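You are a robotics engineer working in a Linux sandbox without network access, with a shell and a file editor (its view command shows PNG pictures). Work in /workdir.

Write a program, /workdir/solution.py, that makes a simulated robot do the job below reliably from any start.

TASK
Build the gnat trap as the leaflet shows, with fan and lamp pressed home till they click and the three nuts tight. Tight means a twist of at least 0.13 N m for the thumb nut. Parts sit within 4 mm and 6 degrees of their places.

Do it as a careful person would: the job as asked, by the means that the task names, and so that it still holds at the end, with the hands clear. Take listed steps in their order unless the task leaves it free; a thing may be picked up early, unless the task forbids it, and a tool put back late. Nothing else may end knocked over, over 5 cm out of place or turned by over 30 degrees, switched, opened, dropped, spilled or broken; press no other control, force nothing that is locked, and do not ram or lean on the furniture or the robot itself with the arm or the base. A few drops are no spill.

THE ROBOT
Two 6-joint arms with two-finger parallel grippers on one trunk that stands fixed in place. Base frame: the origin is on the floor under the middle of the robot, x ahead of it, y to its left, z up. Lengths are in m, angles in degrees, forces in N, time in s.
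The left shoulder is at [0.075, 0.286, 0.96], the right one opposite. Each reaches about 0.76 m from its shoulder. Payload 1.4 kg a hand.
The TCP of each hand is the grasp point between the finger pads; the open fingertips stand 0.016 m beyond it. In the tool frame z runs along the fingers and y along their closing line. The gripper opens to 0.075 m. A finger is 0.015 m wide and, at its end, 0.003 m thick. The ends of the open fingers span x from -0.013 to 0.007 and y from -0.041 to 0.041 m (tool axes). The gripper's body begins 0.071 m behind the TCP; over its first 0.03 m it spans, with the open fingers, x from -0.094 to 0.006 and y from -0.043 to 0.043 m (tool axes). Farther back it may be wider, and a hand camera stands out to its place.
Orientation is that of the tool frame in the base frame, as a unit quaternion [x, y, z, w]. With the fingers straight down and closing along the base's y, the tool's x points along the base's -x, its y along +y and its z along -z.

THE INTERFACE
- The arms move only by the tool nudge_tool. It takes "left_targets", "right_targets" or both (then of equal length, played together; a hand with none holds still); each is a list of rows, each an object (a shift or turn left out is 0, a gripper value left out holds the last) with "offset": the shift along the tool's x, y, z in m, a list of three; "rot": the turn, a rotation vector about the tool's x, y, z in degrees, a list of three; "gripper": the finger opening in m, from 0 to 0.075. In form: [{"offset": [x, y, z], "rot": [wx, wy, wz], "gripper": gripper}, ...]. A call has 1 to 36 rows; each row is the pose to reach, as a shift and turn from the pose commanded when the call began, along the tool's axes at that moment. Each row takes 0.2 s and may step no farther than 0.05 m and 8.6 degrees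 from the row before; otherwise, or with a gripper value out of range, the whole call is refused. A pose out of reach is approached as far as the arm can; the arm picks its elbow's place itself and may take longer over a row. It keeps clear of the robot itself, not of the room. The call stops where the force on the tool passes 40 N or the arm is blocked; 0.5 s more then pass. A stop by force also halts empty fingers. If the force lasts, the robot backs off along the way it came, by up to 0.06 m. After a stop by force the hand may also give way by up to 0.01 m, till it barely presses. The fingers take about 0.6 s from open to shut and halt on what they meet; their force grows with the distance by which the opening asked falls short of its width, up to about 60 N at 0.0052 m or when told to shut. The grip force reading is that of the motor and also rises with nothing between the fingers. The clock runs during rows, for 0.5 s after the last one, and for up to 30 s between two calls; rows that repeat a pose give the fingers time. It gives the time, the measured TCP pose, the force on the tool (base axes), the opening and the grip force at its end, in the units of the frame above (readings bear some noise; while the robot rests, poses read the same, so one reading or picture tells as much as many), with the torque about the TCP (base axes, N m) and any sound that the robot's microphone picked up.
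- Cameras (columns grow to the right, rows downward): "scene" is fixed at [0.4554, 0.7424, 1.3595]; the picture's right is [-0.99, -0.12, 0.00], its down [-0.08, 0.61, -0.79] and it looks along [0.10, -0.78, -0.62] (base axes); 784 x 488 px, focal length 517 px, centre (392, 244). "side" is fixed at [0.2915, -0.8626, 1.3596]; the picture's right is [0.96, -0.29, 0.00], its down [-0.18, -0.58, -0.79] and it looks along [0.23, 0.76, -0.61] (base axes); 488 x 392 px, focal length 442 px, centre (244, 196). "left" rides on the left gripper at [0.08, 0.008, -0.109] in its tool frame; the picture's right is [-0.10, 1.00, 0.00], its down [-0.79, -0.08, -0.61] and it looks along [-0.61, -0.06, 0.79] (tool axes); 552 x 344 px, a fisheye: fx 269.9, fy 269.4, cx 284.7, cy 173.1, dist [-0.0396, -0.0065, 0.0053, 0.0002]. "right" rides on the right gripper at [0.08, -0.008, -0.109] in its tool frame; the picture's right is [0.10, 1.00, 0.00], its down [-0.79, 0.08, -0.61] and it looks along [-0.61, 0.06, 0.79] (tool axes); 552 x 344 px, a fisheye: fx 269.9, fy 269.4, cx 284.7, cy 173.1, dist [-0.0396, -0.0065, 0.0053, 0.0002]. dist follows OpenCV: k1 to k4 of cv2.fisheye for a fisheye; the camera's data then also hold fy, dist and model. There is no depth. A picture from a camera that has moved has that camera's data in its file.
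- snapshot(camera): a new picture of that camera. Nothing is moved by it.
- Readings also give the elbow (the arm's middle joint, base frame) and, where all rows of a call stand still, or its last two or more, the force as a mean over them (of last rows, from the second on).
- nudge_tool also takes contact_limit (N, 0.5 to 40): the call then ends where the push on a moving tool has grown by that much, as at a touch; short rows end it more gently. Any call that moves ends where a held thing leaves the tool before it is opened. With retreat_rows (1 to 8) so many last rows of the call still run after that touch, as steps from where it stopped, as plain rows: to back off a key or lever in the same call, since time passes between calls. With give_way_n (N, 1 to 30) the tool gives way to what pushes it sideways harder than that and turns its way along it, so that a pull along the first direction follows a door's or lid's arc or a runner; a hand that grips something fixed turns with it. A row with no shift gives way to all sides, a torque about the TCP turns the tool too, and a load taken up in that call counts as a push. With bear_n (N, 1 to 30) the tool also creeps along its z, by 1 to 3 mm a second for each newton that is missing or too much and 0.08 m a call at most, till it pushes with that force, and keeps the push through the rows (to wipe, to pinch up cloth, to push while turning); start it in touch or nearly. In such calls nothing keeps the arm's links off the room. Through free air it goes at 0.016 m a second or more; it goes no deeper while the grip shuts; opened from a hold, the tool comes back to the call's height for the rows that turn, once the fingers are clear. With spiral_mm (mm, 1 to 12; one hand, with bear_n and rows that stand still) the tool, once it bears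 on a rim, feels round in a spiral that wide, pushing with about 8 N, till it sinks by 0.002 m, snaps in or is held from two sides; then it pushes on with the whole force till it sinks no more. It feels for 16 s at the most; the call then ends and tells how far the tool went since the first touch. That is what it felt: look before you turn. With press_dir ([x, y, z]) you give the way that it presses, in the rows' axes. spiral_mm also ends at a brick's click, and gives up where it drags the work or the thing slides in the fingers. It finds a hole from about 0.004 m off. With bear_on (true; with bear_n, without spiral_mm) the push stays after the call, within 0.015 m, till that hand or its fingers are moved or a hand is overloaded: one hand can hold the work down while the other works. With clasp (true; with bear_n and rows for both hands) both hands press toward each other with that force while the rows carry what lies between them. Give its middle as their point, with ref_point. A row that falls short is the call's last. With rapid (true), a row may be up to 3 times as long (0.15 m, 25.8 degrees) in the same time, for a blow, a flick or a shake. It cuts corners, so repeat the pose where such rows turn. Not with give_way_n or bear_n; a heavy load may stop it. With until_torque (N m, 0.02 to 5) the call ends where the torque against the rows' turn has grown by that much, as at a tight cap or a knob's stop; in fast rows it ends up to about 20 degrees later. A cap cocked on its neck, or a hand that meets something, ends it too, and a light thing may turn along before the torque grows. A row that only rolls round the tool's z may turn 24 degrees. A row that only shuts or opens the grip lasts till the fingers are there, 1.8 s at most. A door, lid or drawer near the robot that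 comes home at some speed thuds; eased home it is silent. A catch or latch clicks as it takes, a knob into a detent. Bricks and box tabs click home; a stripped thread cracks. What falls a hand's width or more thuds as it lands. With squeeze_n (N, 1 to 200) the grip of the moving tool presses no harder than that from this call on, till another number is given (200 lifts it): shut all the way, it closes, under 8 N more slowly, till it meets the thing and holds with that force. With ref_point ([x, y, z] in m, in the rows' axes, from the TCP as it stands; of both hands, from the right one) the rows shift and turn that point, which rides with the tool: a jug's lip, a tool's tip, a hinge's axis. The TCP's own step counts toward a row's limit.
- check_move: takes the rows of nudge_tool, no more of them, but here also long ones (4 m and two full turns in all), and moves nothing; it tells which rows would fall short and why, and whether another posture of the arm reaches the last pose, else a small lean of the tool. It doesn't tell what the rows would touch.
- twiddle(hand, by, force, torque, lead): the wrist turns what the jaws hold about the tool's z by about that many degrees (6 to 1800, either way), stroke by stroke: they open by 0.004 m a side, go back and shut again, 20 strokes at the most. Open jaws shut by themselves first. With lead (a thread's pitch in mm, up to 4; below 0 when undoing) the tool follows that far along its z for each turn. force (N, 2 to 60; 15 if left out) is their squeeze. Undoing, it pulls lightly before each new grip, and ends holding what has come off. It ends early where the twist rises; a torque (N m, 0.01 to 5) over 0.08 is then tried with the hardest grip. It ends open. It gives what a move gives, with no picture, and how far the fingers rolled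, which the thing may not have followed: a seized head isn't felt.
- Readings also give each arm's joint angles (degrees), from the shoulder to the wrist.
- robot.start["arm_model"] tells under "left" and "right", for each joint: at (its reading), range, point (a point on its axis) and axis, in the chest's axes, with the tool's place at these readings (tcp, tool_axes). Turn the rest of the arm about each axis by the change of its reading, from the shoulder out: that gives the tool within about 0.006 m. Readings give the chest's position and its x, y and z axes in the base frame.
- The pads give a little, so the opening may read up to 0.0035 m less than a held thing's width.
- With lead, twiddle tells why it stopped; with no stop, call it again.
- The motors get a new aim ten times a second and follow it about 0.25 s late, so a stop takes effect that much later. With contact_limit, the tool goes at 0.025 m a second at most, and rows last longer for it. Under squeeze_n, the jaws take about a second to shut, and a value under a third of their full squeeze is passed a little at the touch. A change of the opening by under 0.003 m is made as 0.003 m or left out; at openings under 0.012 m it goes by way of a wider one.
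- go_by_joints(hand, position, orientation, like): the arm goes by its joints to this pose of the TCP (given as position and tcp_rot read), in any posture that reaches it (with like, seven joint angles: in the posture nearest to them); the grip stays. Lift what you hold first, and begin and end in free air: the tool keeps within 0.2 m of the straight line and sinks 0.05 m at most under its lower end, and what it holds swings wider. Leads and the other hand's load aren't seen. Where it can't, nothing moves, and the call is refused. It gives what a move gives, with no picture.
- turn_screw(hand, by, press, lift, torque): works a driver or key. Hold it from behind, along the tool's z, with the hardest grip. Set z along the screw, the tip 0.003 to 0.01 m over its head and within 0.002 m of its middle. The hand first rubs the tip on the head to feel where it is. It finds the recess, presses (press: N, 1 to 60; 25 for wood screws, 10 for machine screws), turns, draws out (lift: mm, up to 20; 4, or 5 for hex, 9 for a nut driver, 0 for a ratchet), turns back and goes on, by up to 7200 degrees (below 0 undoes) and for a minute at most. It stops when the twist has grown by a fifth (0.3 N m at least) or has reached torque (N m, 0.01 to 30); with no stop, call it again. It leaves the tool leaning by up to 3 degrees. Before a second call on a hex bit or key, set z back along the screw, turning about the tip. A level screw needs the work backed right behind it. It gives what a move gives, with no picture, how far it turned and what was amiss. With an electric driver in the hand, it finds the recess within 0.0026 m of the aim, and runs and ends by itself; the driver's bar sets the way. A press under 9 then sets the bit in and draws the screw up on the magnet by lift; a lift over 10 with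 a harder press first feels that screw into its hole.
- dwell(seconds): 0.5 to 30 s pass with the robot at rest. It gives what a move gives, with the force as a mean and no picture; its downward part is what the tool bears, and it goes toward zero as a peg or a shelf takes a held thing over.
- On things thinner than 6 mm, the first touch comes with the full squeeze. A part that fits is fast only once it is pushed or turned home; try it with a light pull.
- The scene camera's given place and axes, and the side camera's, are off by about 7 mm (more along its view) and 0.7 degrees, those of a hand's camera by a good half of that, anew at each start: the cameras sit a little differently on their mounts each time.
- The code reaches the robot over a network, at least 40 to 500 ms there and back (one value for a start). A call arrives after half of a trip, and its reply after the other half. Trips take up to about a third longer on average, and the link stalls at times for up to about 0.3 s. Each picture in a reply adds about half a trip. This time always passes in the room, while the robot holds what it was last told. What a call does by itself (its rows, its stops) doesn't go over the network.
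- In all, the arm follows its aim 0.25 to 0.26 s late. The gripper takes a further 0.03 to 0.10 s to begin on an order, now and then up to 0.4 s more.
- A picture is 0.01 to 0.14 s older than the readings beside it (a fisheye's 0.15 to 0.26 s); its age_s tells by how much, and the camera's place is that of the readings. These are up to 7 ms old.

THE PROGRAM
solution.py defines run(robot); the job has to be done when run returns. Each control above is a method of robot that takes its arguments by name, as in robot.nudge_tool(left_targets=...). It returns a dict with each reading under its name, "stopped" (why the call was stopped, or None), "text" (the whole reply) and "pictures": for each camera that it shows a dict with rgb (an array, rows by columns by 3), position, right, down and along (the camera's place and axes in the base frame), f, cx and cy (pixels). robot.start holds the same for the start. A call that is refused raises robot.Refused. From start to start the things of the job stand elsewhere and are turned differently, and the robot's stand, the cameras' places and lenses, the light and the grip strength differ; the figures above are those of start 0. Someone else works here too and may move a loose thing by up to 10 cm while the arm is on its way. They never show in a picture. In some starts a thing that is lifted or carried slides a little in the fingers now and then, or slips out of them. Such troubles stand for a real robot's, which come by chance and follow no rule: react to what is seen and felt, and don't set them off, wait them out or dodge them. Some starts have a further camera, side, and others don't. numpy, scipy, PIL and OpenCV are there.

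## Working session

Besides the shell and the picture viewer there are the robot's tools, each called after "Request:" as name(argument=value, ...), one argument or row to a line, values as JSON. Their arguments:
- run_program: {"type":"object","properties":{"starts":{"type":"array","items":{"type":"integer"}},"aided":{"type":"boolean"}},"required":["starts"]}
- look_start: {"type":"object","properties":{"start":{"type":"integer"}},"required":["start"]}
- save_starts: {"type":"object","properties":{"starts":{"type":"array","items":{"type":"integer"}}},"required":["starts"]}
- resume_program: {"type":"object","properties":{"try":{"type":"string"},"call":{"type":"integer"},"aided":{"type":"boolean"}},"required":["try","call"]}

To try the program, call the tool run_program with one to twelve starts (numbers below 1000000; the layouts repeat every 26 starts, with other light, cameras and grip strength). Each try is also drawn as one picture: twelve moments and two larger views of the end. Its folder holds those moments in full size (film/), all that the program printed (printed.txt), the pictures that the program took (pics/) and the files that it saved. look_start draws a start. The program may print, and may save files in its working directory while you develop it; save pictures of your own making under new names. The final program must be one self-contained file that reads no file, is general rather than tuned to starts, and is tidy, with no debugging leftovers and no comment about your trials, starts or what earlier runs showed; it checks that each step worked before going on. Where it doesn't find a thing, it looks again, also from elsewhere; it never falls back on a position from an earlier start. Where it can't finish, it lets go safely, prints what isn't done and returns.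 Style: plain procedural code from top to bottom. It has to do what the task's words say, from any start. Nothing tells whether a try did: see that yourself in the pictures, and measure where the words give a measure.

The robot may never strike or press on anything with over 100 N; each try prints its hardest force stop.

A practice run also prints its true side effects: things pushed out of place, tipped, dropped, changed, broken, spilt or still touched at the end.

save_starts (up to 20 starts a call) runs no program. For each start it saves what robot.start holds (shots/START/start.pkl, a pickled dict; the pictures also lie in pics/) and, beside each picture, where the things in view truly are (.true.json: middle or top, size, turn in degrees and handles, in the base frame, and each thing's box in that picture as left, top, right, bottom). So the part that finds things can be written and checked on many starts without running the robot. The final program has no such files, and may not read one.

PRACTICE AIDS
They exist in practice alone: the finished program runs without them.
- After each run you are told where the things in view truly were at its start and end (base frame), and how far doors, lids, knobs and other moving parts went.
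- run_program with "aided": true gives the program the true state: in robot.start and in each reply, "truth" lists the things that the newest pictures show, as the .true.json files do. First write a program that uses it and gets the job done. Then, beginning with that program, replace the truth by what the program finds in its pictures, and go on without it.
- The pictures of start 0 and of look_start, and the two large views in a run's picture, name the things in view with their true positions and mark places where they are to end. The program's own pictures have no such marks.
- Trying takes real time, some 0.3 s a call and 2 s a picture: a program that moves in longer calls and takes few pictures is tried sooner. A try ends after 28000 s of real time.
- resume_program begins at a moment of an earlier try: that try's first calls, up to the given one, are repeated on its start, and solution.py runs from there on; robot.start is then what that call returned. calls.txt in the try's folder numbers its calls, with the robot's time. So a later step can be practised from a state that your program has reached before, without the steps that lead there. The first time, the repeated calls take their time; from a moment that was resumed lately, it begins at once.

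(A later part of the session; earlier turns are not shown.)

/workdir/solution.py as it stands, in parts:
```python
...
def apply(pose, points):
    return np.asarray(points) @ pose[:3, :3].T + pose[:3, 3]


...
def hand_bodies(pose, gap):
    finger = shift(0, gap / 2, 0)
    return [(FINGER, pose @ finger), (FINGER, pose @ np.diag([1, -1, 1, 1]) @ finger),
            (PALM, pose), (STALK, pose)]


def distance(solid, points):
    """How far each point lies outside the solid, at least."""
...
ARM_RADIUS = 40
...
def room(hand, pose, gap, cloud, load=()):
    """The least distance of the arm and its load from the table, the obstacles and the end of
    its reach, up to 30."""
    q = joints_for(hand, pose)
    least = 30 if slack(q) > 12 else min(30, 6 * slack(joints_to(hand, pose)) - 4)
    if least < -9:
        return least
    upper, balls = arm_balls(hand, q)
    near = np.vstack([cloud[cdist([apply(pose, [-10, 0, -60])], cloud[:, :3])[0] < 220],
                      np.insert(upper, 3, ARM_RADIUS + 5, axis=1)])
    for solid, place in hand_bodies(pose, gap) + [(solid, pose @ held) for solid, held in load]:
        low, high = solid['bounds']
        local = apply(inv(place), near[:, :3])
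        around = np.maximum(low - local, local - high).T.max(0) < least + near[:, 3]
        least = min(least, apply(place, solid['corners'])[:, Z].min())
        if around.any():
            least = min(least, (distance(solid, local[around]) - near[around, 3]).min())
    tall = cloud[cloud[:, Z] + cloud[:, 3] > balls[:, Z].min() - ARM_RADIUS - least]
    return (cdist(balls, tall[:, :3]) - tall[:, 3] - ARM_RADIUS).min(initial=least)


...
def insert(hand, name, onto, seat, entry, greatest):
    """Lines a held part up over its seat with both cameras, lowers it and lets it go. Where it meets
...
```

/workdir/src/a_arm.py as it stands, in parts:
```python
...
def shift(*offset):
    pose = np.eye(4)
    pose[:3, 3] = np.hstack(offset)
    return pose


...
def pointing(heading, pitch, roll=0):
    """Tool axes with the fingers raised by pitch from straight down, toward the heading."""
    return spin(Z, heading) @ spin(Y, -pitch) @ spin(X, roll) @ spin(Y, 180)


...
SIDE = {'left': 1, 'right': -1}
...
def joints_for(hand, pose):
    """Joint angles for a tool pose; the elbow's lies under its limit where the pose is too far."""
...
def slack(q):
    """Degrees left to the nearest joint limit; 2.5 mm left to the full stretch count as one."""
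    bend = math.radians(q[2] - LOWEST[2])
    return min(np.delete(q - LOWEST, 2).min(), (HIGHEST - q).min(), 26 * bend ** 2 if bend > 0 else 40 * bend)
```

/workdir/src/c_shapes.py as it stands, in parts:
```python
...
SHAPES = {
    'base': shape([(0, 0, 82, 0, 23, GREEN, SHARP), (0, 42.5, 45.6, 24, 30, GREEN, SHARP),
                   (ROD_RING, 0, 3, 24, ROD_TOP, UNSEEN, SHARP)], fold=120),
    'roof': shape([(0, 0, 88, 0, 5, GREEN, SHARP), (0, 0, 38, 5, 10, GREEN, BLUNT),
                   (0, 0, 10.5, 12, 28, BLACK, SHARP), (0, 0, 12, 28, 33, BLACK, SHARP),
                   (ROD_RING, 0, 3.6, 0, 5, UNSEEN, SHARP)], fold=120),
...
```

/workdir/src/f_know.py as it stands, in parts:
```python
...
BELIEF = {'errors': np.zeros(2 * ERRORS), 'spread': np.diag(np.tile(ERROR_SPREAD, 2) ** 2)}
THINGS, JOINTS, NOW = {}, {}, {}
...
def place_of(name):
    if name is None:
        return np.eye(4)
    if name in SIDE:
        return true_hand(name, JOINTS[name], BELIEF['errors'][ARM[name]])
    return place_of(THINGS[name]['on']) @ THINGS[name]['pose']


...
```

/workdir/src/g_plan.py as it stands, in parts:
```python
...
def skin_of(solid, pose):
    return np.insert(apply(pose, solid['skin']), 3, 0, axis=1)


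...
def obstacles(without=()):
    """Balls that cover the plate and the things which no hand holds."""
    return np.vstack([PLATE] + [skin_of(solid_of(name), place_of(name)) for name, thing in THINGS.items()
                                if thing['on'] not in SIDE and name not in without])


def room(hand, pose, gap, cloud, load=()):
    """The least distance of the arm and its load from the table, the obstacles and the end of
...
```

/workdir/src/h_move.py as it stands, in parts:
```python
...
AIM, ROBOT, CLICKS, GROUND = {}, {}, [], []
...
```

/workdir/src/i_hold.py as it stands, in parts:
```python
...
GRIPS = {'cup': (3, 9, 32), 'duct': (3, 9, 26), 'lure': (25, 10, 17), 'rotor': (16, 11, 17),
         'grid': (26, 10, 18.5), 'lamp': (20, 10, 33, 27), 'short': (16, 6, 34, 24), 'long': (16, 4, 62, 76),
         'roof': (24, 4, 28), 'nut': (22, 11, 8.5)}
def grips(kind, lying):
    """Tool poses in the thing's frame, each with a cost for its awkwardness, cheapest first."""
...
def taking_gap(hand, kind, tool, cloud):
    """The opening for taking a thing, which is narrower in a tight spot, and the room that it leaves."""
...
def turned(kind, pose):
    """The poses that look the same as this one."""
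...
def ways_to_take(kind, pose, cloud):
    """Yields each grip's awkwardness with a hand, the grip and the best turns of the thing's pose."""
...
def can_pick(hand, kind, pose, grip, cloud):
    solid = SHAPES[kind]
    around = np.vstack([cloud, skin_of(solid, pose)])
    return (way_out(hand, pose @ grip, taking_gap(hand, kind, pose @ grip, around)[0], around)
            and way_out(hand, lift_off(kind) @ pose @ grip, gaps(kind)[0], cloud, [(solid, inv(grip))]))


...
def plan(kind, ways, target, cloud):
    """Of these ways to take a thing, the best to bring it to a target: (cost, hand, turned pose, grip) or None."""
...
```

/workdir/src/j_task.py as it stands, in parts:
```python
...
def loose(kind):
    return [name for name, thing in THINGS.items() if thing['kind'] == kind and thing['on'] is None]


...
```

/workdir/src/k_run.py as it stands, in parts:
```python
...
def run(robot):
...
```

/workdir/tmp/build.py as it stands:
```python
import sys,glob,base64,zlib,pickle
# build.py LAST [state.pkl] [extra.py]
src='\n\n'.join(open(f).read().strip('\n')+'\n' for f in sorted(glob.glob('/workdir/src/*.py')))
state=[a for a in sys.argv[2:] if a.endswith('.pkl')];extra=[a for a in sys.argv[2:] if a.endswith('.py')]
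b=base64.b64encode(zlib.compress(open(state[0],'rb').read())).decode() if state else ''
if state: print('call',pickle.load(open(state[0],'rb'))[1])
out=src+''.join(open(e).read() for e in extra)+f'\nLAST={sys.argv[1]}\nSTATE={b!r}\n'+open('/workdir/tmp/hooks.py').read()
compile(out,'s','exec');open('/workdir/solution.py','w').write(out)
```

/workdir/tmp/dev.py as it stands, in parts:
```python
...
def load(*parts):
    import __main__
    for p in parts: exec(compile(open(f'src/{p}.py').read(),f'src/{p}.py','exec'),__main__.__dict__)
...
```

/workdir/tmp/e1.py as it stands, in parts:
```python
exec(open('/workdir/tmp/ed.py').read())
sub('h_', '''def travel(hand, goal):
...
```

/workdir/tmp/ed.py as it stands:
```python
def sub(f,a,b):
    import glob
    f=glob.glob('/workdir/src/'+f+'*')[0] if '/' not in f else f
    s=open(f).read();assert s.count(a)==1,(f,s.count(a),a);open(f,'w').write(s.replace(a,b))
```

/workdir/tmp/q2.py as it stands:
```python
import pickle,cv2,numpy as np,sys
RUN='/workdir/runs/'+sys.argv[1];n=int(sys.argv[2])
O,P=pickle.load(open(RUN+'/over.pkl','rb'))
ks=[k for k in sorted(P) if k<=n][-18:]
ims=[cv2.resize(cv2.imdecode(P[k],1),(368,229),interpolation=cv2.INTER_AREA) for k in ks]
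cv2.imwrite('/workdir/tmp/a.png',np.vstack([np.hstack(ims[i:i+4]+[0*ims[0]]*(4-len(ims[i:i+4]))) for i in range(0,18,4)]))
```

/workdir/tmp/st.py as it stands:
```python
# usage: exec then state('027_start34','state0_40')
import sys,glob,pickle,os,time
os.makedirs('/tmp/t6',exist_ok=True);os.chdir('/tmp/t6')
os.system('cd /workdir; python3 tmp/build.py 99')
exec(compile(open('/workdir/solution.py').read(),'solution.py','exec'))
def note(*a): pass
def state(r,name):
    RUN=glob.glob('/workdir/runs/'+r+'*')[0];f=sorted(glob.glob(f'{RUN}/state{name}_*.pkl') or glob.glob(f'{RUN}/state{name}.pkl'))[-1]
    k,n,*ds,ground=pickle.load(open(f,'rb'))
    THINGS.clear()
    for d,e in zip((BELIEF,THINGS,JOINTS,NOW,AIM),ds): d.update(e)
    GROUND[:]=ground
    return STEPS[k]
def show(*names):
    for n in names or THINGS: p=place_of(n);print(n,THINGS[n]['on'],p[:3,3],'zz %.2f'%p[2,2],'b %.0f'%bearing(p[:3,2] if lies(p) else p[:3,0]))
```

```bash
cd /workdir; cat > tmp/q6.py <<'EOF'
exec(open('/workdir/tmp/st.py').read())
import glob
f=sorted(glob.glob('/tmp/mock*/state9_17*.pkl'));print(f)
for g in f:
    k,n,*ds,ground=pickle.load(open(g,'rb'))
    if abs(ds[1]['lamp']['pose'][1,3]+118)<3: break
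for d,e in zip((BELIEF,THINGS,JOINTS,NOW,AIM),ds): d.update(e)
GROUND[:]=ground
show('lamp','block','rack','base')
name='lamp';kind='lamp';cloud=obstacles([name])
W=list(ways_to_take(kind,place_of(name),cloud));print(len(W))
for a,h,g,t in W:
    tool=t[0][1]@g;print(round(a,2),h,round(t[0][0],2),tool[:3,3],tool[:3,2].round(2).tolist(),tool[:3,0].round(2).tolist(),taking_gap(h,kind,tool,np.vstack([cloud,skin_of(SHAPES[kind],place_of(name))])),bool(can_pick(h,kind,t[0][1],g,cloud)))
# why not
from collections import Counter
for h in SIDE:
  for aw,g in grips(kind,True):
    best=None
    for o in turned(kind,place_of(name)):
        tool=o@g
        if abs(tool[Z,Y])<.3 and tool[Z,Z]<0:
            q=joints_for(h,tool);r=room(h,tool,28,cloud)
            if best is None or r>best[0]: best=(round(r,1),round(slack(q),1),q.round().tolist(),tool[:3,2].round(2).tolist())
    if best and best[0]>-12: print(h,g[2,3].round(),best)
EOF
python3 tmp/q6.py
```

```text
['/tmp/mock1700/state9_175.pkl', '/tmp/mock1701/state9_174.pkl', '/tmp/mock7312/state9_175.pkl']
lamp None [ 288.2 -117.9   10.5] zz 0.04 b 63
block None [341.8 -73.1  -0.8] zz 1.00 b 2
rack None [ 340.6 -264.3   -0.4] zz 1.00 b -3
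base None [583.2  21.6  -0.9] zz 1.00 b 29
0
left 40.0 (np.float64(-1.6), np.float64(46.5), [47.0, 45.0, 110.0, -2.0, 48.0, -63.0], [-0.26, -0.7, -0.67])
left 40.0 (np.float64(-4.6), np.float64(10.9), [40.0, 54.0, 102.0, 14.0, 54.0, 107.0], [-0.27, -0.55, -0.79])
left 39.0 (np.float64(-1.0), np.float64(53.8), [50.0, 48.0, 98.0, 18.0, 56.0, -62.0], [-0.27, -0.55, -0.79])
left 39.0 (np.float64(-2.4), np.float64(9.4), [43.0, 51.0, 100.0, 20.0, 64.0, 109.0], [-0.21, -0.42, -0.89])
left 37.0 (np.float64(-1.2), 47.9, [53.0, 49.0, 92.0, 26.0, 66.0, -60.0], [-0.21, -0.42, -0.89])
left 37.0 (np.float64(-1.8), np.float64(7.0), [49.0, 43.0, 113.0, 3.0, 79.0, 111.0], [0.08, -0.38, -0.92])
left 35.0 (np.float64(-1.2), 51.5, [58.0, 47.0, 95.0, 22.0, 79.0, -58.0], [-0.03, -0.33, -0.94])
left 36.0 (np.float64(-1.3), np.float64(3.7), [51.0, 46.0, 101.0, 23.0, 86.0, 114.0], [0.06, -0.18, -0.98])
left 34.0 (np.float64(-1.2), 41.1, [62.0, 52.0, 86.0, 32.0, 88.0, -55.0], [0.06, -0.18, -0.98])
left 34.0 (np.float64(-1.2), np.float64(-0.2), [55.0, 47.0, 95.0, 32.0, 96.0, 118.0], [0.14, -0.02, -0.99])
left 32.0 (np.float64(-1.2), 29.8, [65.0, 58.0, 75.0, 43.0, 97.0, -52.0], [0.14, -0.02, -0.99])
left 32.0 (np.float64(-1.5), np.float64(-1.5), [56.0, 64.0, 62.0, 67.0, 97.0, 120.0], [-0.02, 0.25, -0.97])
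left 30.0 (np.float64(-0.9), 17.9, [68.0, 66.0, 62.0, 55.0, 104.0, -48.0], [0.21, 0.13, -0.97])
left 34.0 (np.float64(-0.6), np.float64(49.6), [49.0, 44.0, 117.0, -14.0, 52.0, -63.0], [-0.18, -0.74, -0.65])
left 34.0 (np.float64(-5.5), np.float64(10.2), [42.0, 52.0, 108.0, 2.0, 56.0, 108.0], [-0.18, -0.59, -0.79])
left 29.0 (np.float64(-0.6), 5.7, [70.0, 78.0, 41.0, 72.0, 111.0, -44.0], [0.28, 0.28, -0.92])
left 33.0 (np.float64(-0.6), np.float64(56.8), [52.0, 44.0, 106.0, 6.0, 59.0, -61.0], [-0.18, -0.59, -0.79])
left 27.0 (np.float64(-2.1), 0.0, [73.0, 93.0, 16.0, 87.0, 122.0, -36.0], [0.44, 0.38, -0.82])
left 33.0 (np.float64(-2.4), np.float64(8.6), [45.0, 48.0, 107.0, 8.0, 66.0, 109.0], [-0.11, -0.47, -0.88])
left 31.0 (np.float64(-0.3), np.float64(58.0), [57.0, 42.0, 109.0, 2.0, 73.0, -60.0], [-0.01, -0.52, -0.86])
left 31.0 (np.float64(-1.2), np.float64(6.1), [48.0, 46.0, 105.0, 15.0, 76.0, 112.0], [-0.03, -0.33, -0.94])
left 29.0 (np.float64(-0.2), np.float64(60.5), [61.0, 44.0, 103.0, 11.0, 83.0, -57.0], [0.08, -0.38, -0.92])
left 30.0 (np.float64(-1.5), np.float64(2.9), [52.0, 46.0, 100.0, 24.0, 86.0, 115.0], [0.06, -0.18, -0.98])
left 28.0 (np.float64(-0.1), 51.2, [64.0, 48.0, 94.0, 21.0, 93.0, -54.0], [0.17, -0.23, -0.96])
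left 28.0 (np.float64(-1.2), np.float64(-0.9), [56.0, 48.0, 94.0, 33.0, 96.0, 119.0], [0.14, -0.02, -0.99])
left 26.0 (np.float64(0.1), 38.8, [67.0, 54.0, 84.0, 32.0, 101.0, -51.0], [0.25, -0.08, -0.96])
left 26.0 (np.float64(-2.1), np.float64(-0.1), [55.0, 75.0, 40.0, 84.0, 94.0, 118.0], [-0.13, 0.3, -0.94])
left 24.0 (np.float64(0.2), 25.5, [70.0, 62.0, 71.0, 45.0, 109.0, -46.0], [0.32, 0.08, -0.94])
left 23.0 (np.float64(0.1), 11.9, [72.0, 73.0, 53.0, 61.0, 116.0, -41.0], [0.39, 0.23, -0.89])
right 40.0 (np.float64(-4.6), np.float64(2.2), [48.0, 77.0, 54.0, 86.0, 99.0, -12.0], [-0.27, -0.55, -0.79])
right 39.0 (np.float64(-2.4), np.float64(18.3), [47.0, 65.0, 72.0, 70.0, 98.0, -14.0], [-0.21, -0.42, -0.89])
right 37.0 (np.float64(-1.8), np.float64(37.6), [51.0, 53.0, 91.0, 50.0, 108.0, -7.0], [0.08, -0.38, -0.92])
right 36.0 (np.float64(-1.3), np.float64(50.3), [48.0, 45.0, 103.0, 38.0, 99.0, -14.0], [0.06, -0.18, -0.98])
right 34.0 (np.float64(-1.2), np.float64(59.3), [47.0, 37.0, 116.0, 23.0, 97.0, -17.0], [0.14, -0.02, -0.99])
right 32.0 (np.float64(-1.2), np.float64(47.7), [45.0, 30.0, 127.0, 8.0, 93.0, -19.0], [0.21, 0.13, -0.97])
right 34.0 (np.float64(-5.5), np.float64(6.2), [49.0, 75.0, 60.0, 82.0, 104.0, -6.0], [-0.18, -0.59, -0.79])
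right 31.0 (np.float64(-1.2), np.float64(36.9), [43.0, 26.0, 138.0, -8.0, 89.0, -21.0], [0.28, 0.28, -0.92])
right 29.0 (np.float64(-1.2), np.float64(27.1), [41.0, 24.0, 148.0, -25.0, 84.0, -23.0], [0.34, 0.43, -0.84])
right 33.0 (np.float64(-2.4), np.float64(22.1), [49.0, 63.0, 77.0, 66.0, 103.0, -9.0], [-0.11, -0.47, -0.88])
right 31.0 (np.float64(-1.2), np.float64(36.9), [49.0, 53.0, 92.0, 51.0, 101.0, -12.0], [-0.03, -0.33, -0.94])
right 27.0 (np.float64(-1.2), np.float64(18.8), [38.0, 27.0, 156.0, -45.0, 79.0, -24.0], [0.39, 0.56, -0.73])
right 30.0 (np.float64(-1.5), np.float64(51.3), [48.0, 44.0, 105.0, 37.0, 99.0, -14.0], [0.06, -0.18, -0.98])
right 26.0 (np.float64(-1.2), np.float64(15.4), [30.0, 34.0, 160.0, -61.0, 64.0, -22.0], [0.35, 0.71, -0.61])
right 28.0 (np.float64(-1.2), np.float64(57.7), [47.0, 36.0, 117.0, 22.0, 97.0, -17.0], [0.14, -0.02, -0.99])
right 26.0 (np.float64(-1.2), np.float64(46.1), [45.0, 30.0, 129.0, 7.0, 93.0, -19.0], [0.21, 0.13, -0.97])
right 25.0 (np.float64(-0.6), np.float64(33.0), [48.0, 25.0, 142.0, -13.0, 98.0, -20.0], [0.39, 0.23, -0.89])
right 23.0 (np.float64(-0.0), np.float64(25.8), [41.0, 24.0, 149.0, -26.0, 84.0, -23.0], [0.34, 0.43, -0.84])
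right 21.0 (np.float64(0.2), np.float64(17.6), [37.0, 27.0, 157.0, -46.0, 78.0, -24.0], [0.39, 0.56, -0.73])
right 20.0 (np.float64(0.2), np.float64(11.7), [34.0, 37.0, 163.0, -70.0, 71.0, -24.0], [0.43, 0.67, -0.61])
```

```bash
cd /workdir; sed -i "s/'lamp': (20, 10, 33, 27)/'lamp': (20, 10, 33, 27, 19)/" src/g_plan.py; python3 tmp/q6.py | head -40
```

```text
['/tmp/mock1700/state9_175.pkl', '/tmp/mock1701/state9_174.pkl', '/tmp/mock7312/state9_175.pkl']
lamp None [ 288.2 -117.9   10.5] zz 0.04 b 63
block None [341.8 -73.1  -0.8] zz 1.00 b 2
rack None [ 340.6 -264.3   -0.4] zz 1.00 b -3
base None [583.2  21.6  -0.9] zz 1.00 b 29
0
left 40.0 (np.float64(-1.6), np.float64(46.5), [47.0, 45.0, 110.0, -2.0, 48.0, -63.0], [-0.26, -0.7, -0.67])
left 40.0 (np.float64(-4.6), np.float64(10.9), [40.0, 54.0, 102.0, 14.0, 54.0, 107.0], [-0.27, -0.55, -0.79])
left 39.0 (np.float64(-1.0), np.float64(53.8), [50.0, 48.0, 98.0, 18.0, 56.0, -62.0], [-0.27, -0.55, -0.79])
left 39.0 (np.float64(-2.4), np.float64(9.4), [43.0, 51.0, 100.0, 20.0, 64.0, 109.0], [-0.21, -0.42, -0.89])
left 37.0 (np.float64(-1.2), 47.9, [53.0, 49.0, 92.0, 26.0, 66.0, -60.0], [-0.21, -0.42, -0.89])
left 37.0 (np.float64(-1.8), np.float64(7.0), [49.0, 43.0, 113.0, 3.0, 79.0, 111.0], [0.08, -0.38, -0.92])
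left 35.0 (np.float64(-1.2), 51.5, [58.0, 47.0, 95.0, 22.0, 79.0, -58.0], [-0.03, -0.33, -0.94])
left 36.0 (np.float64(-1.3), np.float64(3.7), [51.0, 46.0, 101.0, 23.0, 86.0, 114.0], [0.06, -0.18, -0.98])
left 34.0 (np.float64(-1.2), 41.1, [62.0, 52.0, 86.0, 32.0, 88.0, -55.0], [0.06, -0.18, -0.98])
left 34.0 (np.float64(-1.2), np.float64(-0.2), [55.0, 47.0, 95.0, 32.0, 96.0, 118.0], [0.14, -0.02, -0.99])
left 32.0 (np.float64(-1.2), 29.8, [65.0, 58.0, 75.0, 43.0, 97.0, -52.0], [0.14, -0.02, -0.99])
left 32.0 (np.float64(-1.5), np.float64(-1.5), [56.0, 64.0, 62.0, 67.0, 97.0, 120.0], [-0.02, 0.25, -0.97])
left 30.0 (np.float64(-0.9), 17.9, [68.0, 66.0, 62.0, 55.0, 104.0, -48.0], [0.21, 0.13, -0.97])
left 34.0 (np.float64(-0.6), np.float64(49.6), [49.0, 44.0, 117.0, -14.0, 52.0, -63.0], [-0.18, -0.74, -0.65])
left 34.0 (np.float64(-5.5), np.float64(10.2), [42.0, 52.0, 108.0, 2.0, 56.0, 108.0], [-0.18, -0.59, -0.79])
left 29.0 (np.float64(-0.6), 5.7, [70.0, 78.0, 41.0, 72.0, 111.0, -44.0], [0.28, 0.28, -0.92])
left 33.0 (np.float64(-0.6), np.float64(56.8), [52.0, 44.0, 106.0, 6.0, 59.0, -61.0], [-0.18, -0.59, -0.79])
left 27.0 (np.float64(-2.1), 0.0, [73.0, 93.0, 16.0, 87.0, 122.0, -36.0], [0.44, 0.38, -0.82])
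left 33.0 (np.float64(-2.4), np.float64(8.6), [45.0, 48.0, 107.0, 8.0, 66.0, 109.0], [-0.11, -0.47, -0.88])
left 31.0 (np.float64(-0.3), np.float64(58.0), [57.0, 42.0, 109.0, 2.0, 73.0, -60.0], [-0.01, -0.52, -0.86])
left 31.0 (np.float64(-1.2), np.float64(6.1), [48.0, 46.0, 105.0, 15.0, 76.0, 112.0], [-0.03, -0.33, -0.94])
left 29.0 (np.float64(-0.2), np.float64(60.5), [61.0, 44.0, 103.0, 11.0, 83.0, -57.0], [0.08, -0.38, -0.92])
left 30.0 (np.float64(-1.5), np.float64(2.9), [52.0, 46.0, 100.0, 24.0, 86.0, 115.0], [0.06, -0.18, -0.98])
left 28.0 (np.float64(-0.1), 51.2, [64.0, 48.0, 94.0, 21.0, 93.0, -54.0], [0.17, -0.23, -0.96])
left 28.0 (np.float64(-1.2), np.float64(-0.9), [56.0, 48.0, 94.0, 33.0, 96.0, 119.0], [0.14, -0.02, -0.99])
left 26.0 (np.float64(0.1), 38.8, [67.0, 54.0, 84.0, 32.0, 101.0, -51.0], [0.25, -0.08, -0.96])
left 26.0 (np.float64(-2.1), np.float64(-0.1), [55.0, 75.0, 40.0, 84.0, 94.0, 118.0], [-0.13, 0.3, -0.94])
left 24.0 (np.float64(0.2), 25.5, [70.0, 62.0, 71.0, 45.0, 109.0, -46.0], [0.32, 0.08, -0.94])
left 23.0 (np.float64(0.1), 11.9, [72.0, 73.0, 53.0, 61.0, 116.0, -41.0], [0.39, 0.23, -0.89])
right 40.0 (np.float64(-4.6), np.float64(2.2), [48.0, 77.0, 54.0, 86.0, 99.0, -12.0], [-0.27, -0.55, -0.79])
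right 39.0 (np.float64(-2.4), np.float64(18.3), [47.0, 65.0, 72.0, 70.0, 98.0, -14.0], [-0.21, -0.42, -0.89])
right 37.0 (np.float64(-1.8), np.float64(37.6), [51.0, 53.0, 91.0, 50.0, 108.0, -7.0], [0.08, -0.38, -0.92])
right 36.0 (np.float64(-1.3), np.float64(50.3), [48.0, 45.0, 103.0, 38.0, 99.0, -14.0], [0.06, -0.18, -0.98])
right 34.0 (np.float64(-1.2), np.float64(59.3), [47.0, 37.0, 116.0, 23.0, 97.0, -17.0], [0.14, -0.02, -0.99])
```

```bash
cd /workdir; cat > tmp/q7.py <<'EOF'
exec(open('/workdir/tmp/q6.py').read().split("# why not")[0])
P=place_of(name)
for hgt in (19,15,12,8):
  for pitch in (-90,-70,70,90,110):
    g=shift(0,0,hgt)@pointing(0,pitch)@shift(-1,0,-10)
    res=[]
    for o in turned(kind,P):
        tool=o@g
        if abs(tool[Z,Y])<.3 and tool[Z,Z]<0:
            res.append((round(float(tool[Z,Y]),2),[round(float(room('right',tool,28,c)),1) for c in (cloud,skin_of(SHAPES[kind],P),skin_of(SHAPES['block'],place_of('block')))],round(float(slack(joints_for('right',tool))))))
    print(hgt,pitch,res)
EOF
python3 tmp/q7.py; python3 tmp/q2.py 027_start36 40
```

```text
['/tmp/mock1700/state9_175.pkl', '/tmp/mock1701/state9_174.pkl', '/tmp/mock7312/state9_175.pkl']
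lamp None [ 288.2 -117.9   10.5] zz 0.04 b 63
block None [341.8 -73.1  -0.8] zz 1.00 b 2
rack None [ 340.6 -264.3   -0.4] zz 1.00 b -3
base None [583.2  21.6  -0.9] zz 1.00 b 29
0
19 -90 [(0.26, [-251.1, -251.1, -251.1], -43), (0.13, [-224.2, -224.2, -224.2], -39), (0.0, [-197.2, -197.2, -197.2], -34), (-0.13, [-169.8, -169.8, -169.8], -30), (-0.26, [-141.8, -141.8, -141.8], -25)]
19 -70 [(0.26, [-309.5, -309.5, -309.5], -53), (0.13, [-271.4, -271.4, -271.4], -47), (0.0, [-234.6, -234.6, -234.6], -40), (-0.13, [-198.6, -198.6, -198.6], -34), (-0.26, [-163.2, -163.2, -163.2], -29)]
19 70 [(-0.0, [-2.5, 3.1, -2.5], 36), (0.13, [-2.4, 1.9, -2.4], 32), (0.26, [-2.8, -0.0, -2.8], 27), (-0.26, [-0.9, -0.0, -0.9], 40), (-0.13, [-1.9, 1.9, -1.9], 38)]
19 90 [(-0.0, [-1.5, 3.1, -1.5], 58), (0.13, [-1.5, 2.9, -1.5], 58), (0.26, [-2.2, 1.0, -2.2], 53), (-0.26, [0.6, 0.9, 0.6], 53), (-0.13, [-0.3, 2.9, -0.3], 55)]
19 110 [(-0.0, [-0.0, 3.1, -0.0], 37), (0.13, [-1.0, 1.5, -1.0], 41), (0.26, [-0.7, -0.4, -0.7], 46), (-0.26, [-0.4, -0.4, -0.4], 31), (-0.13, [1.0, 1.5, 1.0], 34)]
15 -90 [(0.26, [-249.3, -249.3, -249.3], -43), (0.13, [-222.0, -222.0, -222.0], -38), (0.0, [-194.8, -194.8, -194.8], -34), (-0.13, [-167.1, -167.1, -167.1], -29), (-0.26, [-138.9, -138.9, -138.9], -24)]
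15 -70 [(0.26, [-308.3, -308.3, -308.3], -53), (0.13, [-270.0, -270.0, -270.0], -46), (0.0, [-233.0, -233.0, -233.0], -40), (-0.13, [-196.8, -196.8, -196.8], -34), (-0.26, [-161.3, -161.3, -161.3], -28)]
15 70 [(-0.0, [-2.3, 3.1, -2.3], 36), (0.13, [-2.2, 1.8, -2.2], 33), (0.26, [-2.8, -0.2, -2.8], 28), (-0.26, [-0.5, -0.2, -0.5], 41), (-0.13, [-1.2, 1.7, -1.2], 39)]
15 90 [(-0.0, [-1.5, 3.1, -1.5], 57), (0.13, [-0.4, 2.8, -0.4], 59), (0.26, [-2.2, 0.8, -2.2], 53), (-0.26, [0.8, 0.8, 0.8], 52), (-0.13, [-0.3, 2.7, -0.3], 54)]
15 110 [(-0.0, [2.0, 3.1, 2.0], 36), (0.13, [0.4, 1.4, 0.4], 40), (0.26, [-1.4, -0.6, -1.4], 45), (-0.26, [-0.6, -0.6, -0.6], 30), (-0.13, [1.3, 1.3, 1.3], 33)]
12 -90 [(0.26, [-247.9, -247.9, -247.9], -43), (0.13, [-220.4, -220.4, -220.4], -38), (0.0, [-192.8, -192.8, -192.8], -33), (-0.13, [-165.0, -165.0, -165.0], -29), (-0.26, [-136.7, -136.7, -136.7], -24)]
12 -70 [(0.26, [-307.4, -307.4, -307.4], -53), (0.13, [-268.9, -268.9, -268.9], -46), (0.0, [-231.7, -231.7, -231.7], -40), (-0.13, [-195.5, -195.5, -195.5], -34), (-0.26, [-159.9, -159.9, -159.9], -28)]
12 70 [(-0.0, [-2.5, 3.1, -2.5], 37), (0.13, [-2.4, 1.6, -2.4], 33), (0.26, [-2.9, -0.3, -2.9], 29), (-0.26, [-1.0, -0.3, -1.0], 42), (-0.13, [-1.3, 1.6, -1.3], 40)]
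12 90 [(-0.0, [0.1, 3.1, 0.1], 57), (0.13, [-0.4, 2.6, -0.4], 59), (0.26, [-2.2, 0.7, -2.2], 54), (-0.26, [0.6, 0.6, 0.6], 51), (-0.13, [1.8, 2.6, 1.8], 54)]
12 110 [(-0.0, [2.1, 3.1, 2.1], 35), (0.13, [0.6, 1.2, 0.6], 39), (0.26, [-0.8, -0.7, -0.8], 44), (-0.26, [-0.7, -0.7, -0.7], 29), (-0.13, [1.2, 1.2, 1.2], 32)]
8 -90 [(0.26, [-246.0, -246.0, -246.0], -42), (0.13, [-218.1, -218.1, -218.1], -38), (0.0, [-190.2, -190.2, -190.2], -33), (-0.13, [-162.2, -162.2, -162.2], -28), (-0.26, [-133.7, -133.7, -133.7], -24)]
8 -70 [(0.26, [-306.2, -306.2, -306.2], -52), (0.13, [-267.5, -267.5, -267.5], -46), (0.0, [-230.1, -230.1, -230.1], -40), (-0.13, [-193.6, -193.6, -193.6], -34), (-0.26, [-158.0, -158.0, -158.0], -28)]
8 70 [(-0.0, [-2.8, 3.1, -2.8], 38), (0.13, [-2.7, 1.5, -2.7], 34), (0.26, [-3.1, -0.5, -3.1], 29), (-0.26, [-0.6, -0.5, -0.6], 42), (-0.13, [-1.6, 1.5, -1.6], 40)]
8 90 [(-0.0, [1.3, 3.1, 1.3], 56), (0.13, [-0.2, 2.5, -0.2], 59), (0.26, [-2.2, 0.5, -2.2], 54), (-0.26, [0.5, 0.5, 0.5], 50), (-0.13, [2.5, 2.5, 2.5], 53)]
8 110 [(-0.0, [3.1, 3.1, 3.1], 34), (0.13, [1.1, 1.1, 1.1], 39), (0.26, [-0.9, -0.9, -0.9], 43), (-0.26, [-0.9, -0.9, -0.9], 28), (-0.13, [1.0, 1.0, 1.0], 31)]
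```

View /workdir/tmp/a.png

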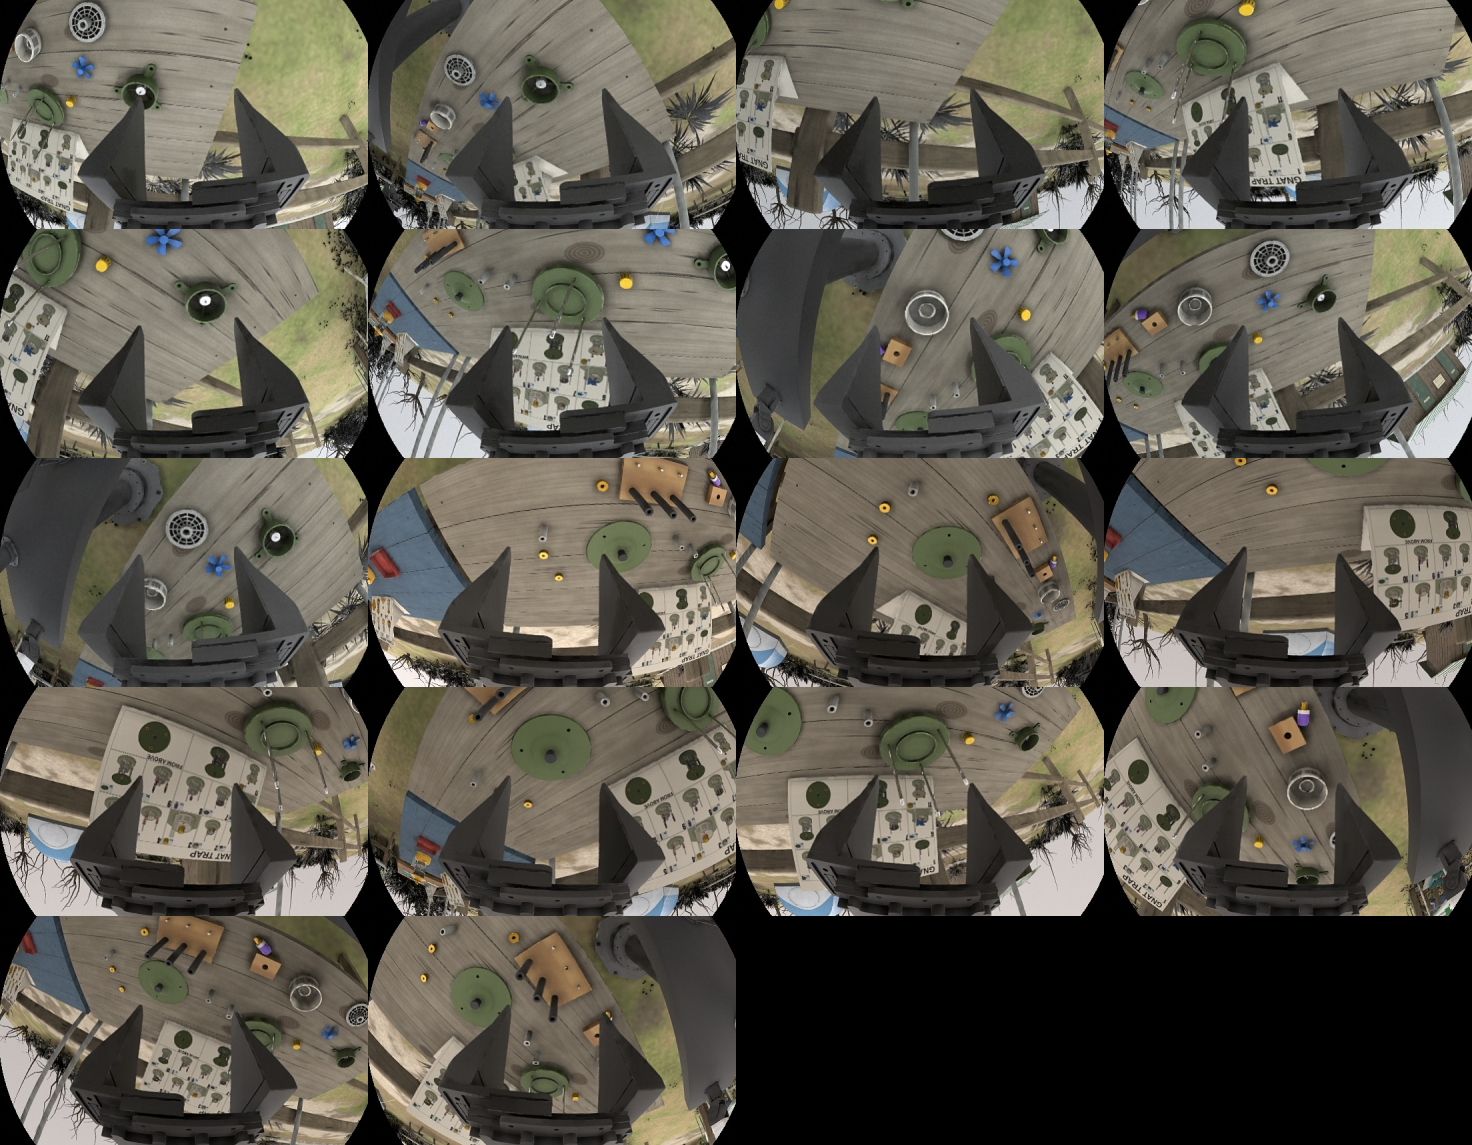

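```bash
cd /workdir; sed -i "s/'lamp': (20, 10, 33, 27, 19)/'lamp': (20, 10, 33, 27, 16)/" src/g_plan.py; python3 tmp/q6.py | head -14 | cut -c1-200; cat > tmp/q7.py <<'EOF'
exec(open('/workdir/tmp/st.py').read())
import cProfile,pstats
st=state('027_start33',2)
kind,onto,seat,entry,greatest=st[2:]
def f():
    for name in loose(kind):
        cloud=obstacles([name]);t=time.time()
        r=plan(kind,ways_to_take(kind,place_of(name),cloud),(place_of(onto)@seat,entry,greatest),cloud);print(name,r and r[:2],time.time()-t)
cProfile.run('f()','/tmp/p');pstats.Stats('/tmp/p').sort_stats('cumtime').print_stats(22)
EOF
python3 tmp/q7.py | cut -c1-150
```

```text
['/tmp/mock1700/state9_175.pkl', '/tmp/mock1701/state9_174.pkl', '/tmp/mock7312/state9_175.pkl']
lamp None [ 288.2 -117.9   10.5] zz 0.04 b 63
block None [341.8 -73.1  -0.8] zz 1.00 b 2
rack None [ 340.6 -264.3   -0.4] zz 1.00 b -3
base None [583.2  21.6  -0.9] zz 1.00 b 29
0
left 40.0 (np.float64(-1.6), np.float64(46.5), [47.0, 45.0, 110.0, -2.0, 48.0, -63.0], [-0.26, -0.7, -0.67])
left 40.0 (np.float64(-4.6), np.float64(10.9), [40.0, 54.0, 102.0, 14.0, 54.0, 107.0], [-0.27, -0.55, -0.79])
left 39.0 (np.float64(-1.0), np.float64(53.8), [50.0, 48.0, 98.0, 18.0, 56.0, -62.0], [-0.27, -0.55, -0.79])
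left 39.0 (np.float64(-2.4), np.float64(9.4), [43.0, 51.0, 100.0, 20.0, 64.0, 109.0], [-0.21, -0.42, -0.89])
left 37.0 (np.float64(-1.2), 47.9, [53.0, 49.0, 92.0, 26.0, 66.0, -60.0], [-0.21, -0.42, -0.89])
left 37.0 (np.float64(-1.8), np.float64(7.0), [49.0, 43.0, 113.0, 3.0, 79.0, 111.0], [0.08, -0.38, -0.92])
left 35.0 (np.float64(-1.2), 51.5, [58.0, 47.0, 95.0, 22.0, 79.0, -58.0], [-0.03, -0.33, -0.94])
left 36.0 (np.float64(-1.3), np.float64(3.7), [51.0, 46.0, 101.0, 23.0, 86.0, 114.0], [0.06, -0.18, -0.98])
short 17 (np.float64(1.5096254836160048), 'right') 40.790212869644165
short 18 (np.float64(1.5367955097585435), 'right') 30.7931067943573
short 19 (np.float64(2.3372978542226215), 'right') 45.40078115463257
Tue Dec 29 02:58:05 2026    /tmp/p

         20661301 function calls (20661229 primitive calls) in 116.999 seconds

   Ordered by: cumulative time
   List reduced from 171 to 22 due to restriction <22>

   ncalls  tottime  percall  cumtime  percall filename:lineno(function)
        1    0.000    0.000  116.999  116.999 {built-in method builtins.exec}
        1    0.001    0.001  116.999  116.999 <string>:1(<module>)
        1    0.001    0.001  116.998  116.998 /workdir/tmp/q7.py:5(f)
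        3    0.003    0.001  116.984   38.995 solution.py:1365(plan)
      310    0.163    0.001  116.403    0.375 solution.py:1292(cheapest)
    26744   35.567    0.001  111.782    0.004 solution.py:959(room)
       90    0.001    0.000  107.758    1.197 solution.py:1327(seat_options)
     1543    0.710    0.000  107.305    0.070 solution.py:1331(judge)
   884061   29.901    0.000   29.901    0.000 {method 'reduce' of 'numpy.ufunc' objects}
   312482    0.275    0.000   28.386    0.000 {method 'max' of 'numpy.ndarray' objects}
    53406   12.977    0.000   12.977    0.000 {built-in method scipy.spatial._distance_pybind.cdist_euclidean}
   376746   10.420    0.000   10.801    0.000 solution.py:50(apply)
       95    0.003    0.000    8.664    0.091 solution.py:1314(ways_to_take)
     1275    0.066    0.000    7.584    0.006 solution.py:1274(taking_gap)
     1272    0.004    0.000    7.567    0.006 solution.py:1316(judge)
    38563    1.622    0.000    5.798    0.000 solution.py:85(chain)
    56559    2.929    0.000    5.599    0.000 solution.py:368(distance)
    26703    0.303    0.000    5.460    0.000 solution.py:930(arm_balls)
   303465    0.854    0.000    4.563    0.000 solution.py:24(shift)
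     2715    0.063    0.000    3.458    0.001 solution.py:919(joints_to)
```

```bash
cd /workdir; cat > tmp/e.py <<'EOF'
exec(open('/workdir/tmp/ed.py').read())
sub('g_', '''    near = np.vstack([cloud[cdist([apply(pose, [-10, 0, -60])], cloud[:, :3])[0] < 220],
                      np.insert(upper, 3, ARM_RADIUS + 5, axis=1)])
    for solid, place in hand_bodies(pose, gap) + [(solid, pose @ held) for solid, held in load]:
        low, high = solid['bounds']
        local = apply(inv(place), near[:, :3])
        around = np.maximum(low - local, local - high).T.max(0) < least + near[:, 3]
        least = min(least, apply(place, solid['corners'])[:, Z].min())
        if around.any():
            least = min(least, (distance(solid, local[around]) - near[around, 3]).min())
    tall = cloud[cloud[:, Z] + cloud[:, 3] > balls[:, Z].min() - ARM_RADIUS - least]
    return (cdist(balls, tall[:, :3]) - tall[:, 3] - ARM_RADIUS).min(initial=least)
''','''    near = np.vstack([cloud.compress(cdist([apply(pose, [-10, 0, -60])], cloud[:, :3])[0] < 220, 0),
                      np.insert(upper, 3, ARM_RADIUS + 5, axis=1)]).T.copy()
    for solid, place in hand_bodies(pose, gap) + [(solid, pose @ held) for solid, held in load]:
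        low, high = np.array(solid['bounds'])[..., None]
        local = place[:3, :3].T @ near[:3] - place[:3, :3].T @ place[:3, 3:]
        around = np.flatnonzero(np.maximum(low - local, local - high).max(0) < least + near[3])
        least = min(least, apply(place, solid['corners'])[:, Z].min())
        if len(around):
            least = min(least, (distance(solid, local.T[around]) - near[3, around]).min())
    tall = cloud.compress(cloud[:, Z] + cloud[:, 3] > balls[:, Z].min() - ARM_RADIUS - least, 0)
    return (cdist(balls, tall[:, :3]).min(0) - tall[:, 3] - ARM_RADIUS).min(initial=least)
''')
EOF
python3 tmp/e.py;python3 tmp/q7.py | cut -c1-150 | head -24; grep -n "'lamp': (20" solution.py
```

```text
short 17 (np.float64(1.5096254836160043), 'right') 13.873636484146118
short 18 (np.float64(1.5367955097585433), 'right') 13.722431421279907
short 19 (np.float64(2.3372978542226184), 'right') 21.329042434692383
Tue Dec 29 02:59:12 2026    /tmp/p

         19440283 function calls (19440211 primitive calls) in 48.939 seconds

   Ordered by: cumulative time
   List reduced from 178 to 22 due to restriction <22>

   ncalls  tottime  percall  cumtime  percall filename:lineno(function)
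        1    0.000    0.000   48.939   48.939 {built-in method builtins.exec}
        1    0.000    0.000   48.939   48.939 <string>:1(<module>)
        1    0.000    0.000   48.939   48.939 /workdir/tmp/q7.py:5(f)
        3    0.001    0.000   48.925   16.308 solution.py:1365(plan)
      310    0.150    0.000   48.590    0.157 solution.py:1292(cheapest)
    26744   10.119    0.000   44.726    0.002 solution.py:959(room)
       90    0.001    0.000   44.307    0.492 solution.py:1327(seat_options)
     1543    0.305    0.000   43.863    0.028 solution.py:1331(judge)
    53406   10.246    0.000   10.246    0.000 {built-in method scipy.spatial._distance_pybind.cdist_euclidean}
    38563    1.467    0.000    5.288    0.000 solution.py:85(chain)
    26703    0.254    0.000    4.896    0.000 solution.py:930(arm_balls)
    56718    2.374    0.000    4.526    0.000 solution.py:368(distance)
1251:         'grid': (26, 10, 18.5), 'lamp': (20, 10, 33, 27), 'short': (16, 6, 34, 24), 'long': (16, 4, 62, 76),
```

```bash
cd /workdir; sed -i "s/'lamp': (20, 10, 33, 27)/'lamp': (20, 10, 33, 27, 16)/" src/i_hold.py; python3 tmp/q6.py | head -12 | cut -c1-200; python3 tmp/build.py 99;  (python3 tmp/mock.py 36 37 1 17 19 > tmp/m1.txt 2>&1 &  python3 tmp/mock.py 18 31 40 9 12 > tmp/m2.txt 2>&1; wait) & sleep 570; cat tmp/m1.txt tmp/m2.txt
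```

```text
['/tmp/mock1700/state9_175.pkl', '/tmp/mock1701/state9_174.pkl', '/tmp/mock7312/state9_175.pkl']
lamp None [ 288.2 -117.9   10.5] zz 0.04 b 63
block None [341.8 -73.1  -0.8] zz 1.00 b 2
rack None [ 340.6 -264.3   -0.4] zz 1.00 b -3
base None [583.2  21.6  -0.9] zz 1.00 b 29
12
1.42 left 2.82 [296.7 -98.3  19.6] [-0.18, -0.59, -0.79] [0.43, 0.67, -0.61] (28, np.float64(0.9114426506529512)) True
1.58 left 2.58 [295.9 -99.7  20.4] [-0.11, -0.47, -0.88] [0.46, 0.76, -0.46] (28, np.float64(1.1527487995938301)) True
1.75 left 1.73 [ 296.3 -101.7   21. ] [-0.14, -0.27, -0.95] [0.43, 0.85, -0.3] (34, np.float64(1.404226257938845)) True
1.92 left 0.98 [ 295.5 -103.3   21.2] [-0.06, -0.12, -0.99] [0.44, 0.89, -0.13] (34, np.float64(3.148548129723224)) True
2.08 left 0.75 [ 294.7 -104.8   21.1] [0.02, 0.04, -1.0] [0.45, 0.89, 0.04] (34, np.float64(4.019986235205522)) True
2.25 right 2.08 [ 293.6 -104.    21. ] [0.21, 0.13, -0.97] [-0.42, -0.88, -0.21] (28, np.float64(1.4967359783865977)) True
36 calls 578 t 1441 cpu 166 cup L 60 1.6|lure L 30 1.4|short 18 L 60 1.2|short 17 R 60 1.0|short 19 R 60 1.2|duct L 58 1.7|rotor R 40 1.2|grid R 40 1.6|relay lamp R [ 435.6 -163.1 11. ] 3|lamp R 60 1.6|long 14 L 50 0.8|long 16 R 40 0.7|long 15 R 40 0.6|roof R 45 0.7|nut 12 R 54 2.4|turn nut 12 L 55 20.0 -70.0|nut 13 R 35 1.8|turn nut 13 L 35 15.0 -85.0|nut 11 R 35 1.9|turn nut 11 R 55 77.5 -22.5
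37 calls 483 t 1204 cpu 125 cup L 60 1.5|lure R 25 1.1|short 19 R 60 1.4|short 17 R 60 1.0|short 18 R 60 1.6|duct L 58 1.7|rotor L 54 1.8|press grid L 55|grid L 54 2.1|lamp R 90 2.2|long 15 R 50 0.8|long 14 R 35 0.6|long 16 R 30 0.5|roof R 45 0.8|nut 11 R 45 2.2|turn nut 11 R 55 70.0 -20.0|nut 12 R 30 1.7|turn nut 12 R 45 80.0 -20.0
 481 TROUBLE no hand can reach the nut 1677
1 calls 580 t 1434 cpu 118 cup L 60 1.6|lure L 25 1.2|short 1 R 60 1.5|short 3 R 60 1.0|short 2 L 60 1.0|duct L 35 1.8|rotor L 25 1.0|grid L 56 2.1|lamp R 80 2.4|long 2 L 50 0.8|long 3 R 45 0.7|long 1 R 30 0.5|roof R 45 0.9|nut 3 R 50 2.3|turn nut 3 L 55 20.0 -75.0|relay nut 1 R [ 559. -317.9 0. ] 3|nut 1 R 40 2.0|turn nut 1 L 35 10.0 -90.0|nut 2 R 25 1.8|turn nut 2 R 35 75.0 -25.0
17 calls 162 t 454 cpu 109 cup L 60 1.6|lure L 25 1.2|short 18 R 60 1.7|short 12 R 60 1.3|press short 14 R 0|press short 14 R 50|press short 14 R 50|press short 14 R 50|press short 14 R 50|press short 14 R 50
18 calls 176 t 441 cpu 89 cup L 60 1.7|lure L 25 1.1|short 14 L 60 1.5|short 16 R 60 1.2|short 13 R 60 1.8|duct L 58 2.0|rotor L 25 1.1|grid L 30 1.4
 174 TROUBLE no hand can reach the lamp 1677
31 calls 565 t 1417 cpu 151 cup L 60 1.6|lure L 25 1.1|short 17 L 60 1.5|short 18 R 60 1.0|short 19 R 60 1.0|duct L 35 1.8|rotor L 25 1.0|grid L 30 1.4|lamp L 70 1.8|long 14 L 50 0.8|long 16 L 40 0.7|long 15 R 35 0.6|roof R 45 1.0|nut 12 L 45 2.1|turn nut 12 L 55 20.0 -70.0|nut 13 L 40 2.1|turn nut 13 L 35 15.0 -85.0|nut 11 R 30 1.9|turn nut 11 R 40 80.0 -20.0
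40 calls 606 t 1493 cpu 144 cup R 60 1.7|lure R 40 2.9|short 18 R 60 1.2|short 19 R 58 1.6|short 17 R 60 1.2|duct R 58 1.8|rotor L 50 1.5|grid L 54 1.8|lamp R 90 2.3|long 15 R 54 0.8|long 16 L 54 0.9|long 14 R 35 0.5|roof R 45 1.2|nut 12 R 54 2.4|turn nut 12 R 55 55.0 -20.0|relay nut 11 R [ 579.7 -355.6 0. ] 3|nut 11 R 54 2.3|turn nut 11 L 55 10.0 -65.0|nut 13 R 30 1.9|turn nut 13 R 45 75.0 -25.0
9 calls 66 t 168 cpu 20 cup L 60 1.6|lure R 30 1.2|short 1 R 60 1.5Exception ignored on flushing sys.stdout:
BrokenPipeError: [Errno 32] Broken pipe
```

```bash
cd /workdir; tail -12 tmp/mock9.txt | cut -c1-200; tail -5 tmp/mock17.txt | cut -c1-200; cat tmp/m1.txt tmp/m2.txt | tail -4 | cut -c1-600; ls -d /tmp/mock*; ps aux | grep mock | head
```

```text
  File "solution.py", line 1963, in run
    try: _run(Spy(robot))
         ~~~~^^^^^^^^^^^^
  File "solution.py", line 1881, in run
    if not survey(*seats):
           ~~~~~~^^^^^^^^
  File "/workdir/tmp/mock.py", line 38, in survey
    if G['THINGS']: raise KeyError('second survey')
                    ^^^^^^^^^^^^^^^^^^^^^^^^^^^^^^^
KeyError: 'second survey'

  66 == end real 20 cpu 400
    if G['THINGS']: raise KeyError('second survey')
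                    ^^^^^^^^^^^^^^^^^^^^^^^^^^^^^^^
KeyError: 'second survey'

 162 == end real 109 cpu 516
 174 TROUBLE no hand can reach the lamp 1677
31 calls 565 t 1417 cpu 151 cup L 60 1.6|lure L 25 1.1|short 17 L 60 1.5|short 18 R 60 1.0|short 19 R 60 1.0|duct L 35 1.8|rotor L 25 1.0|grid L 30 1.4|lamp L 70 1.8|long 14 L 50 0.8|long 16 L 40 0.7|long 15 R 35 0.6|roof R 45 1.0|nut 12 L 45 2.1|turn nut 12 L 55 20.0 -70.0|nut 13 L 40 2.1|turn nut 13 L 35 15.0 -85.0|nut 11 R 30 1.9|turn nut 11 R 40 80.0 -20.0
40 calls 606 t 1493 cpu 144 cup R 60 1.7|lure R 40 2.9|short 18 R 60 1.2|short 19 R 58 1.6|short 17 R 60 1.2|duct R 58 1.8|rotor L 50 1.5|grid L 54 1.8|lamp R 90 2.3|long 15 R 54 0.8|long 16 L 54 0.9|long 14 R 35 0.5|roof R 45 1.2|nut 12 R 54 2.4|turn nut 12 R 55 55.0 -20.0|relay nut 11 R [ 579.7 -355.6 0. ] 3|nut 11 R 54 2.3|turn nut 11 L 55 10.0 -65.0|nut 13 R 30 1.9|turn nut 13 R 45 75.0 -25.0
9 calls 66 t 168 cpu 20 cup L 60 1.6|lure R 30 1.2|short 1 R 60 1.5
/tmp/mock1700
/tmp/mock1701
/tmp/mock1870
/tmp/mock1871
/tmp/mock3212
/tmp/mock3213
/tmp/mock3233
/tmp/mock3235
/tmp/mock3255
/tmp/mock3256
/tmp/mock3297
/tmp/mock3298
/tmp/mock3593
/tmp/mock4892
/tmp/mock5283
/tmp/mock5434
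/tmp/mock5435
/tmp/mock6925
/tmp/mock6926
/tmp/mock7311
/tmp/mock7312
/tmp/mock7343
agent     2012  0.0  0.0   4320  2612 ?        S    03:09   0:00 grep mock
```

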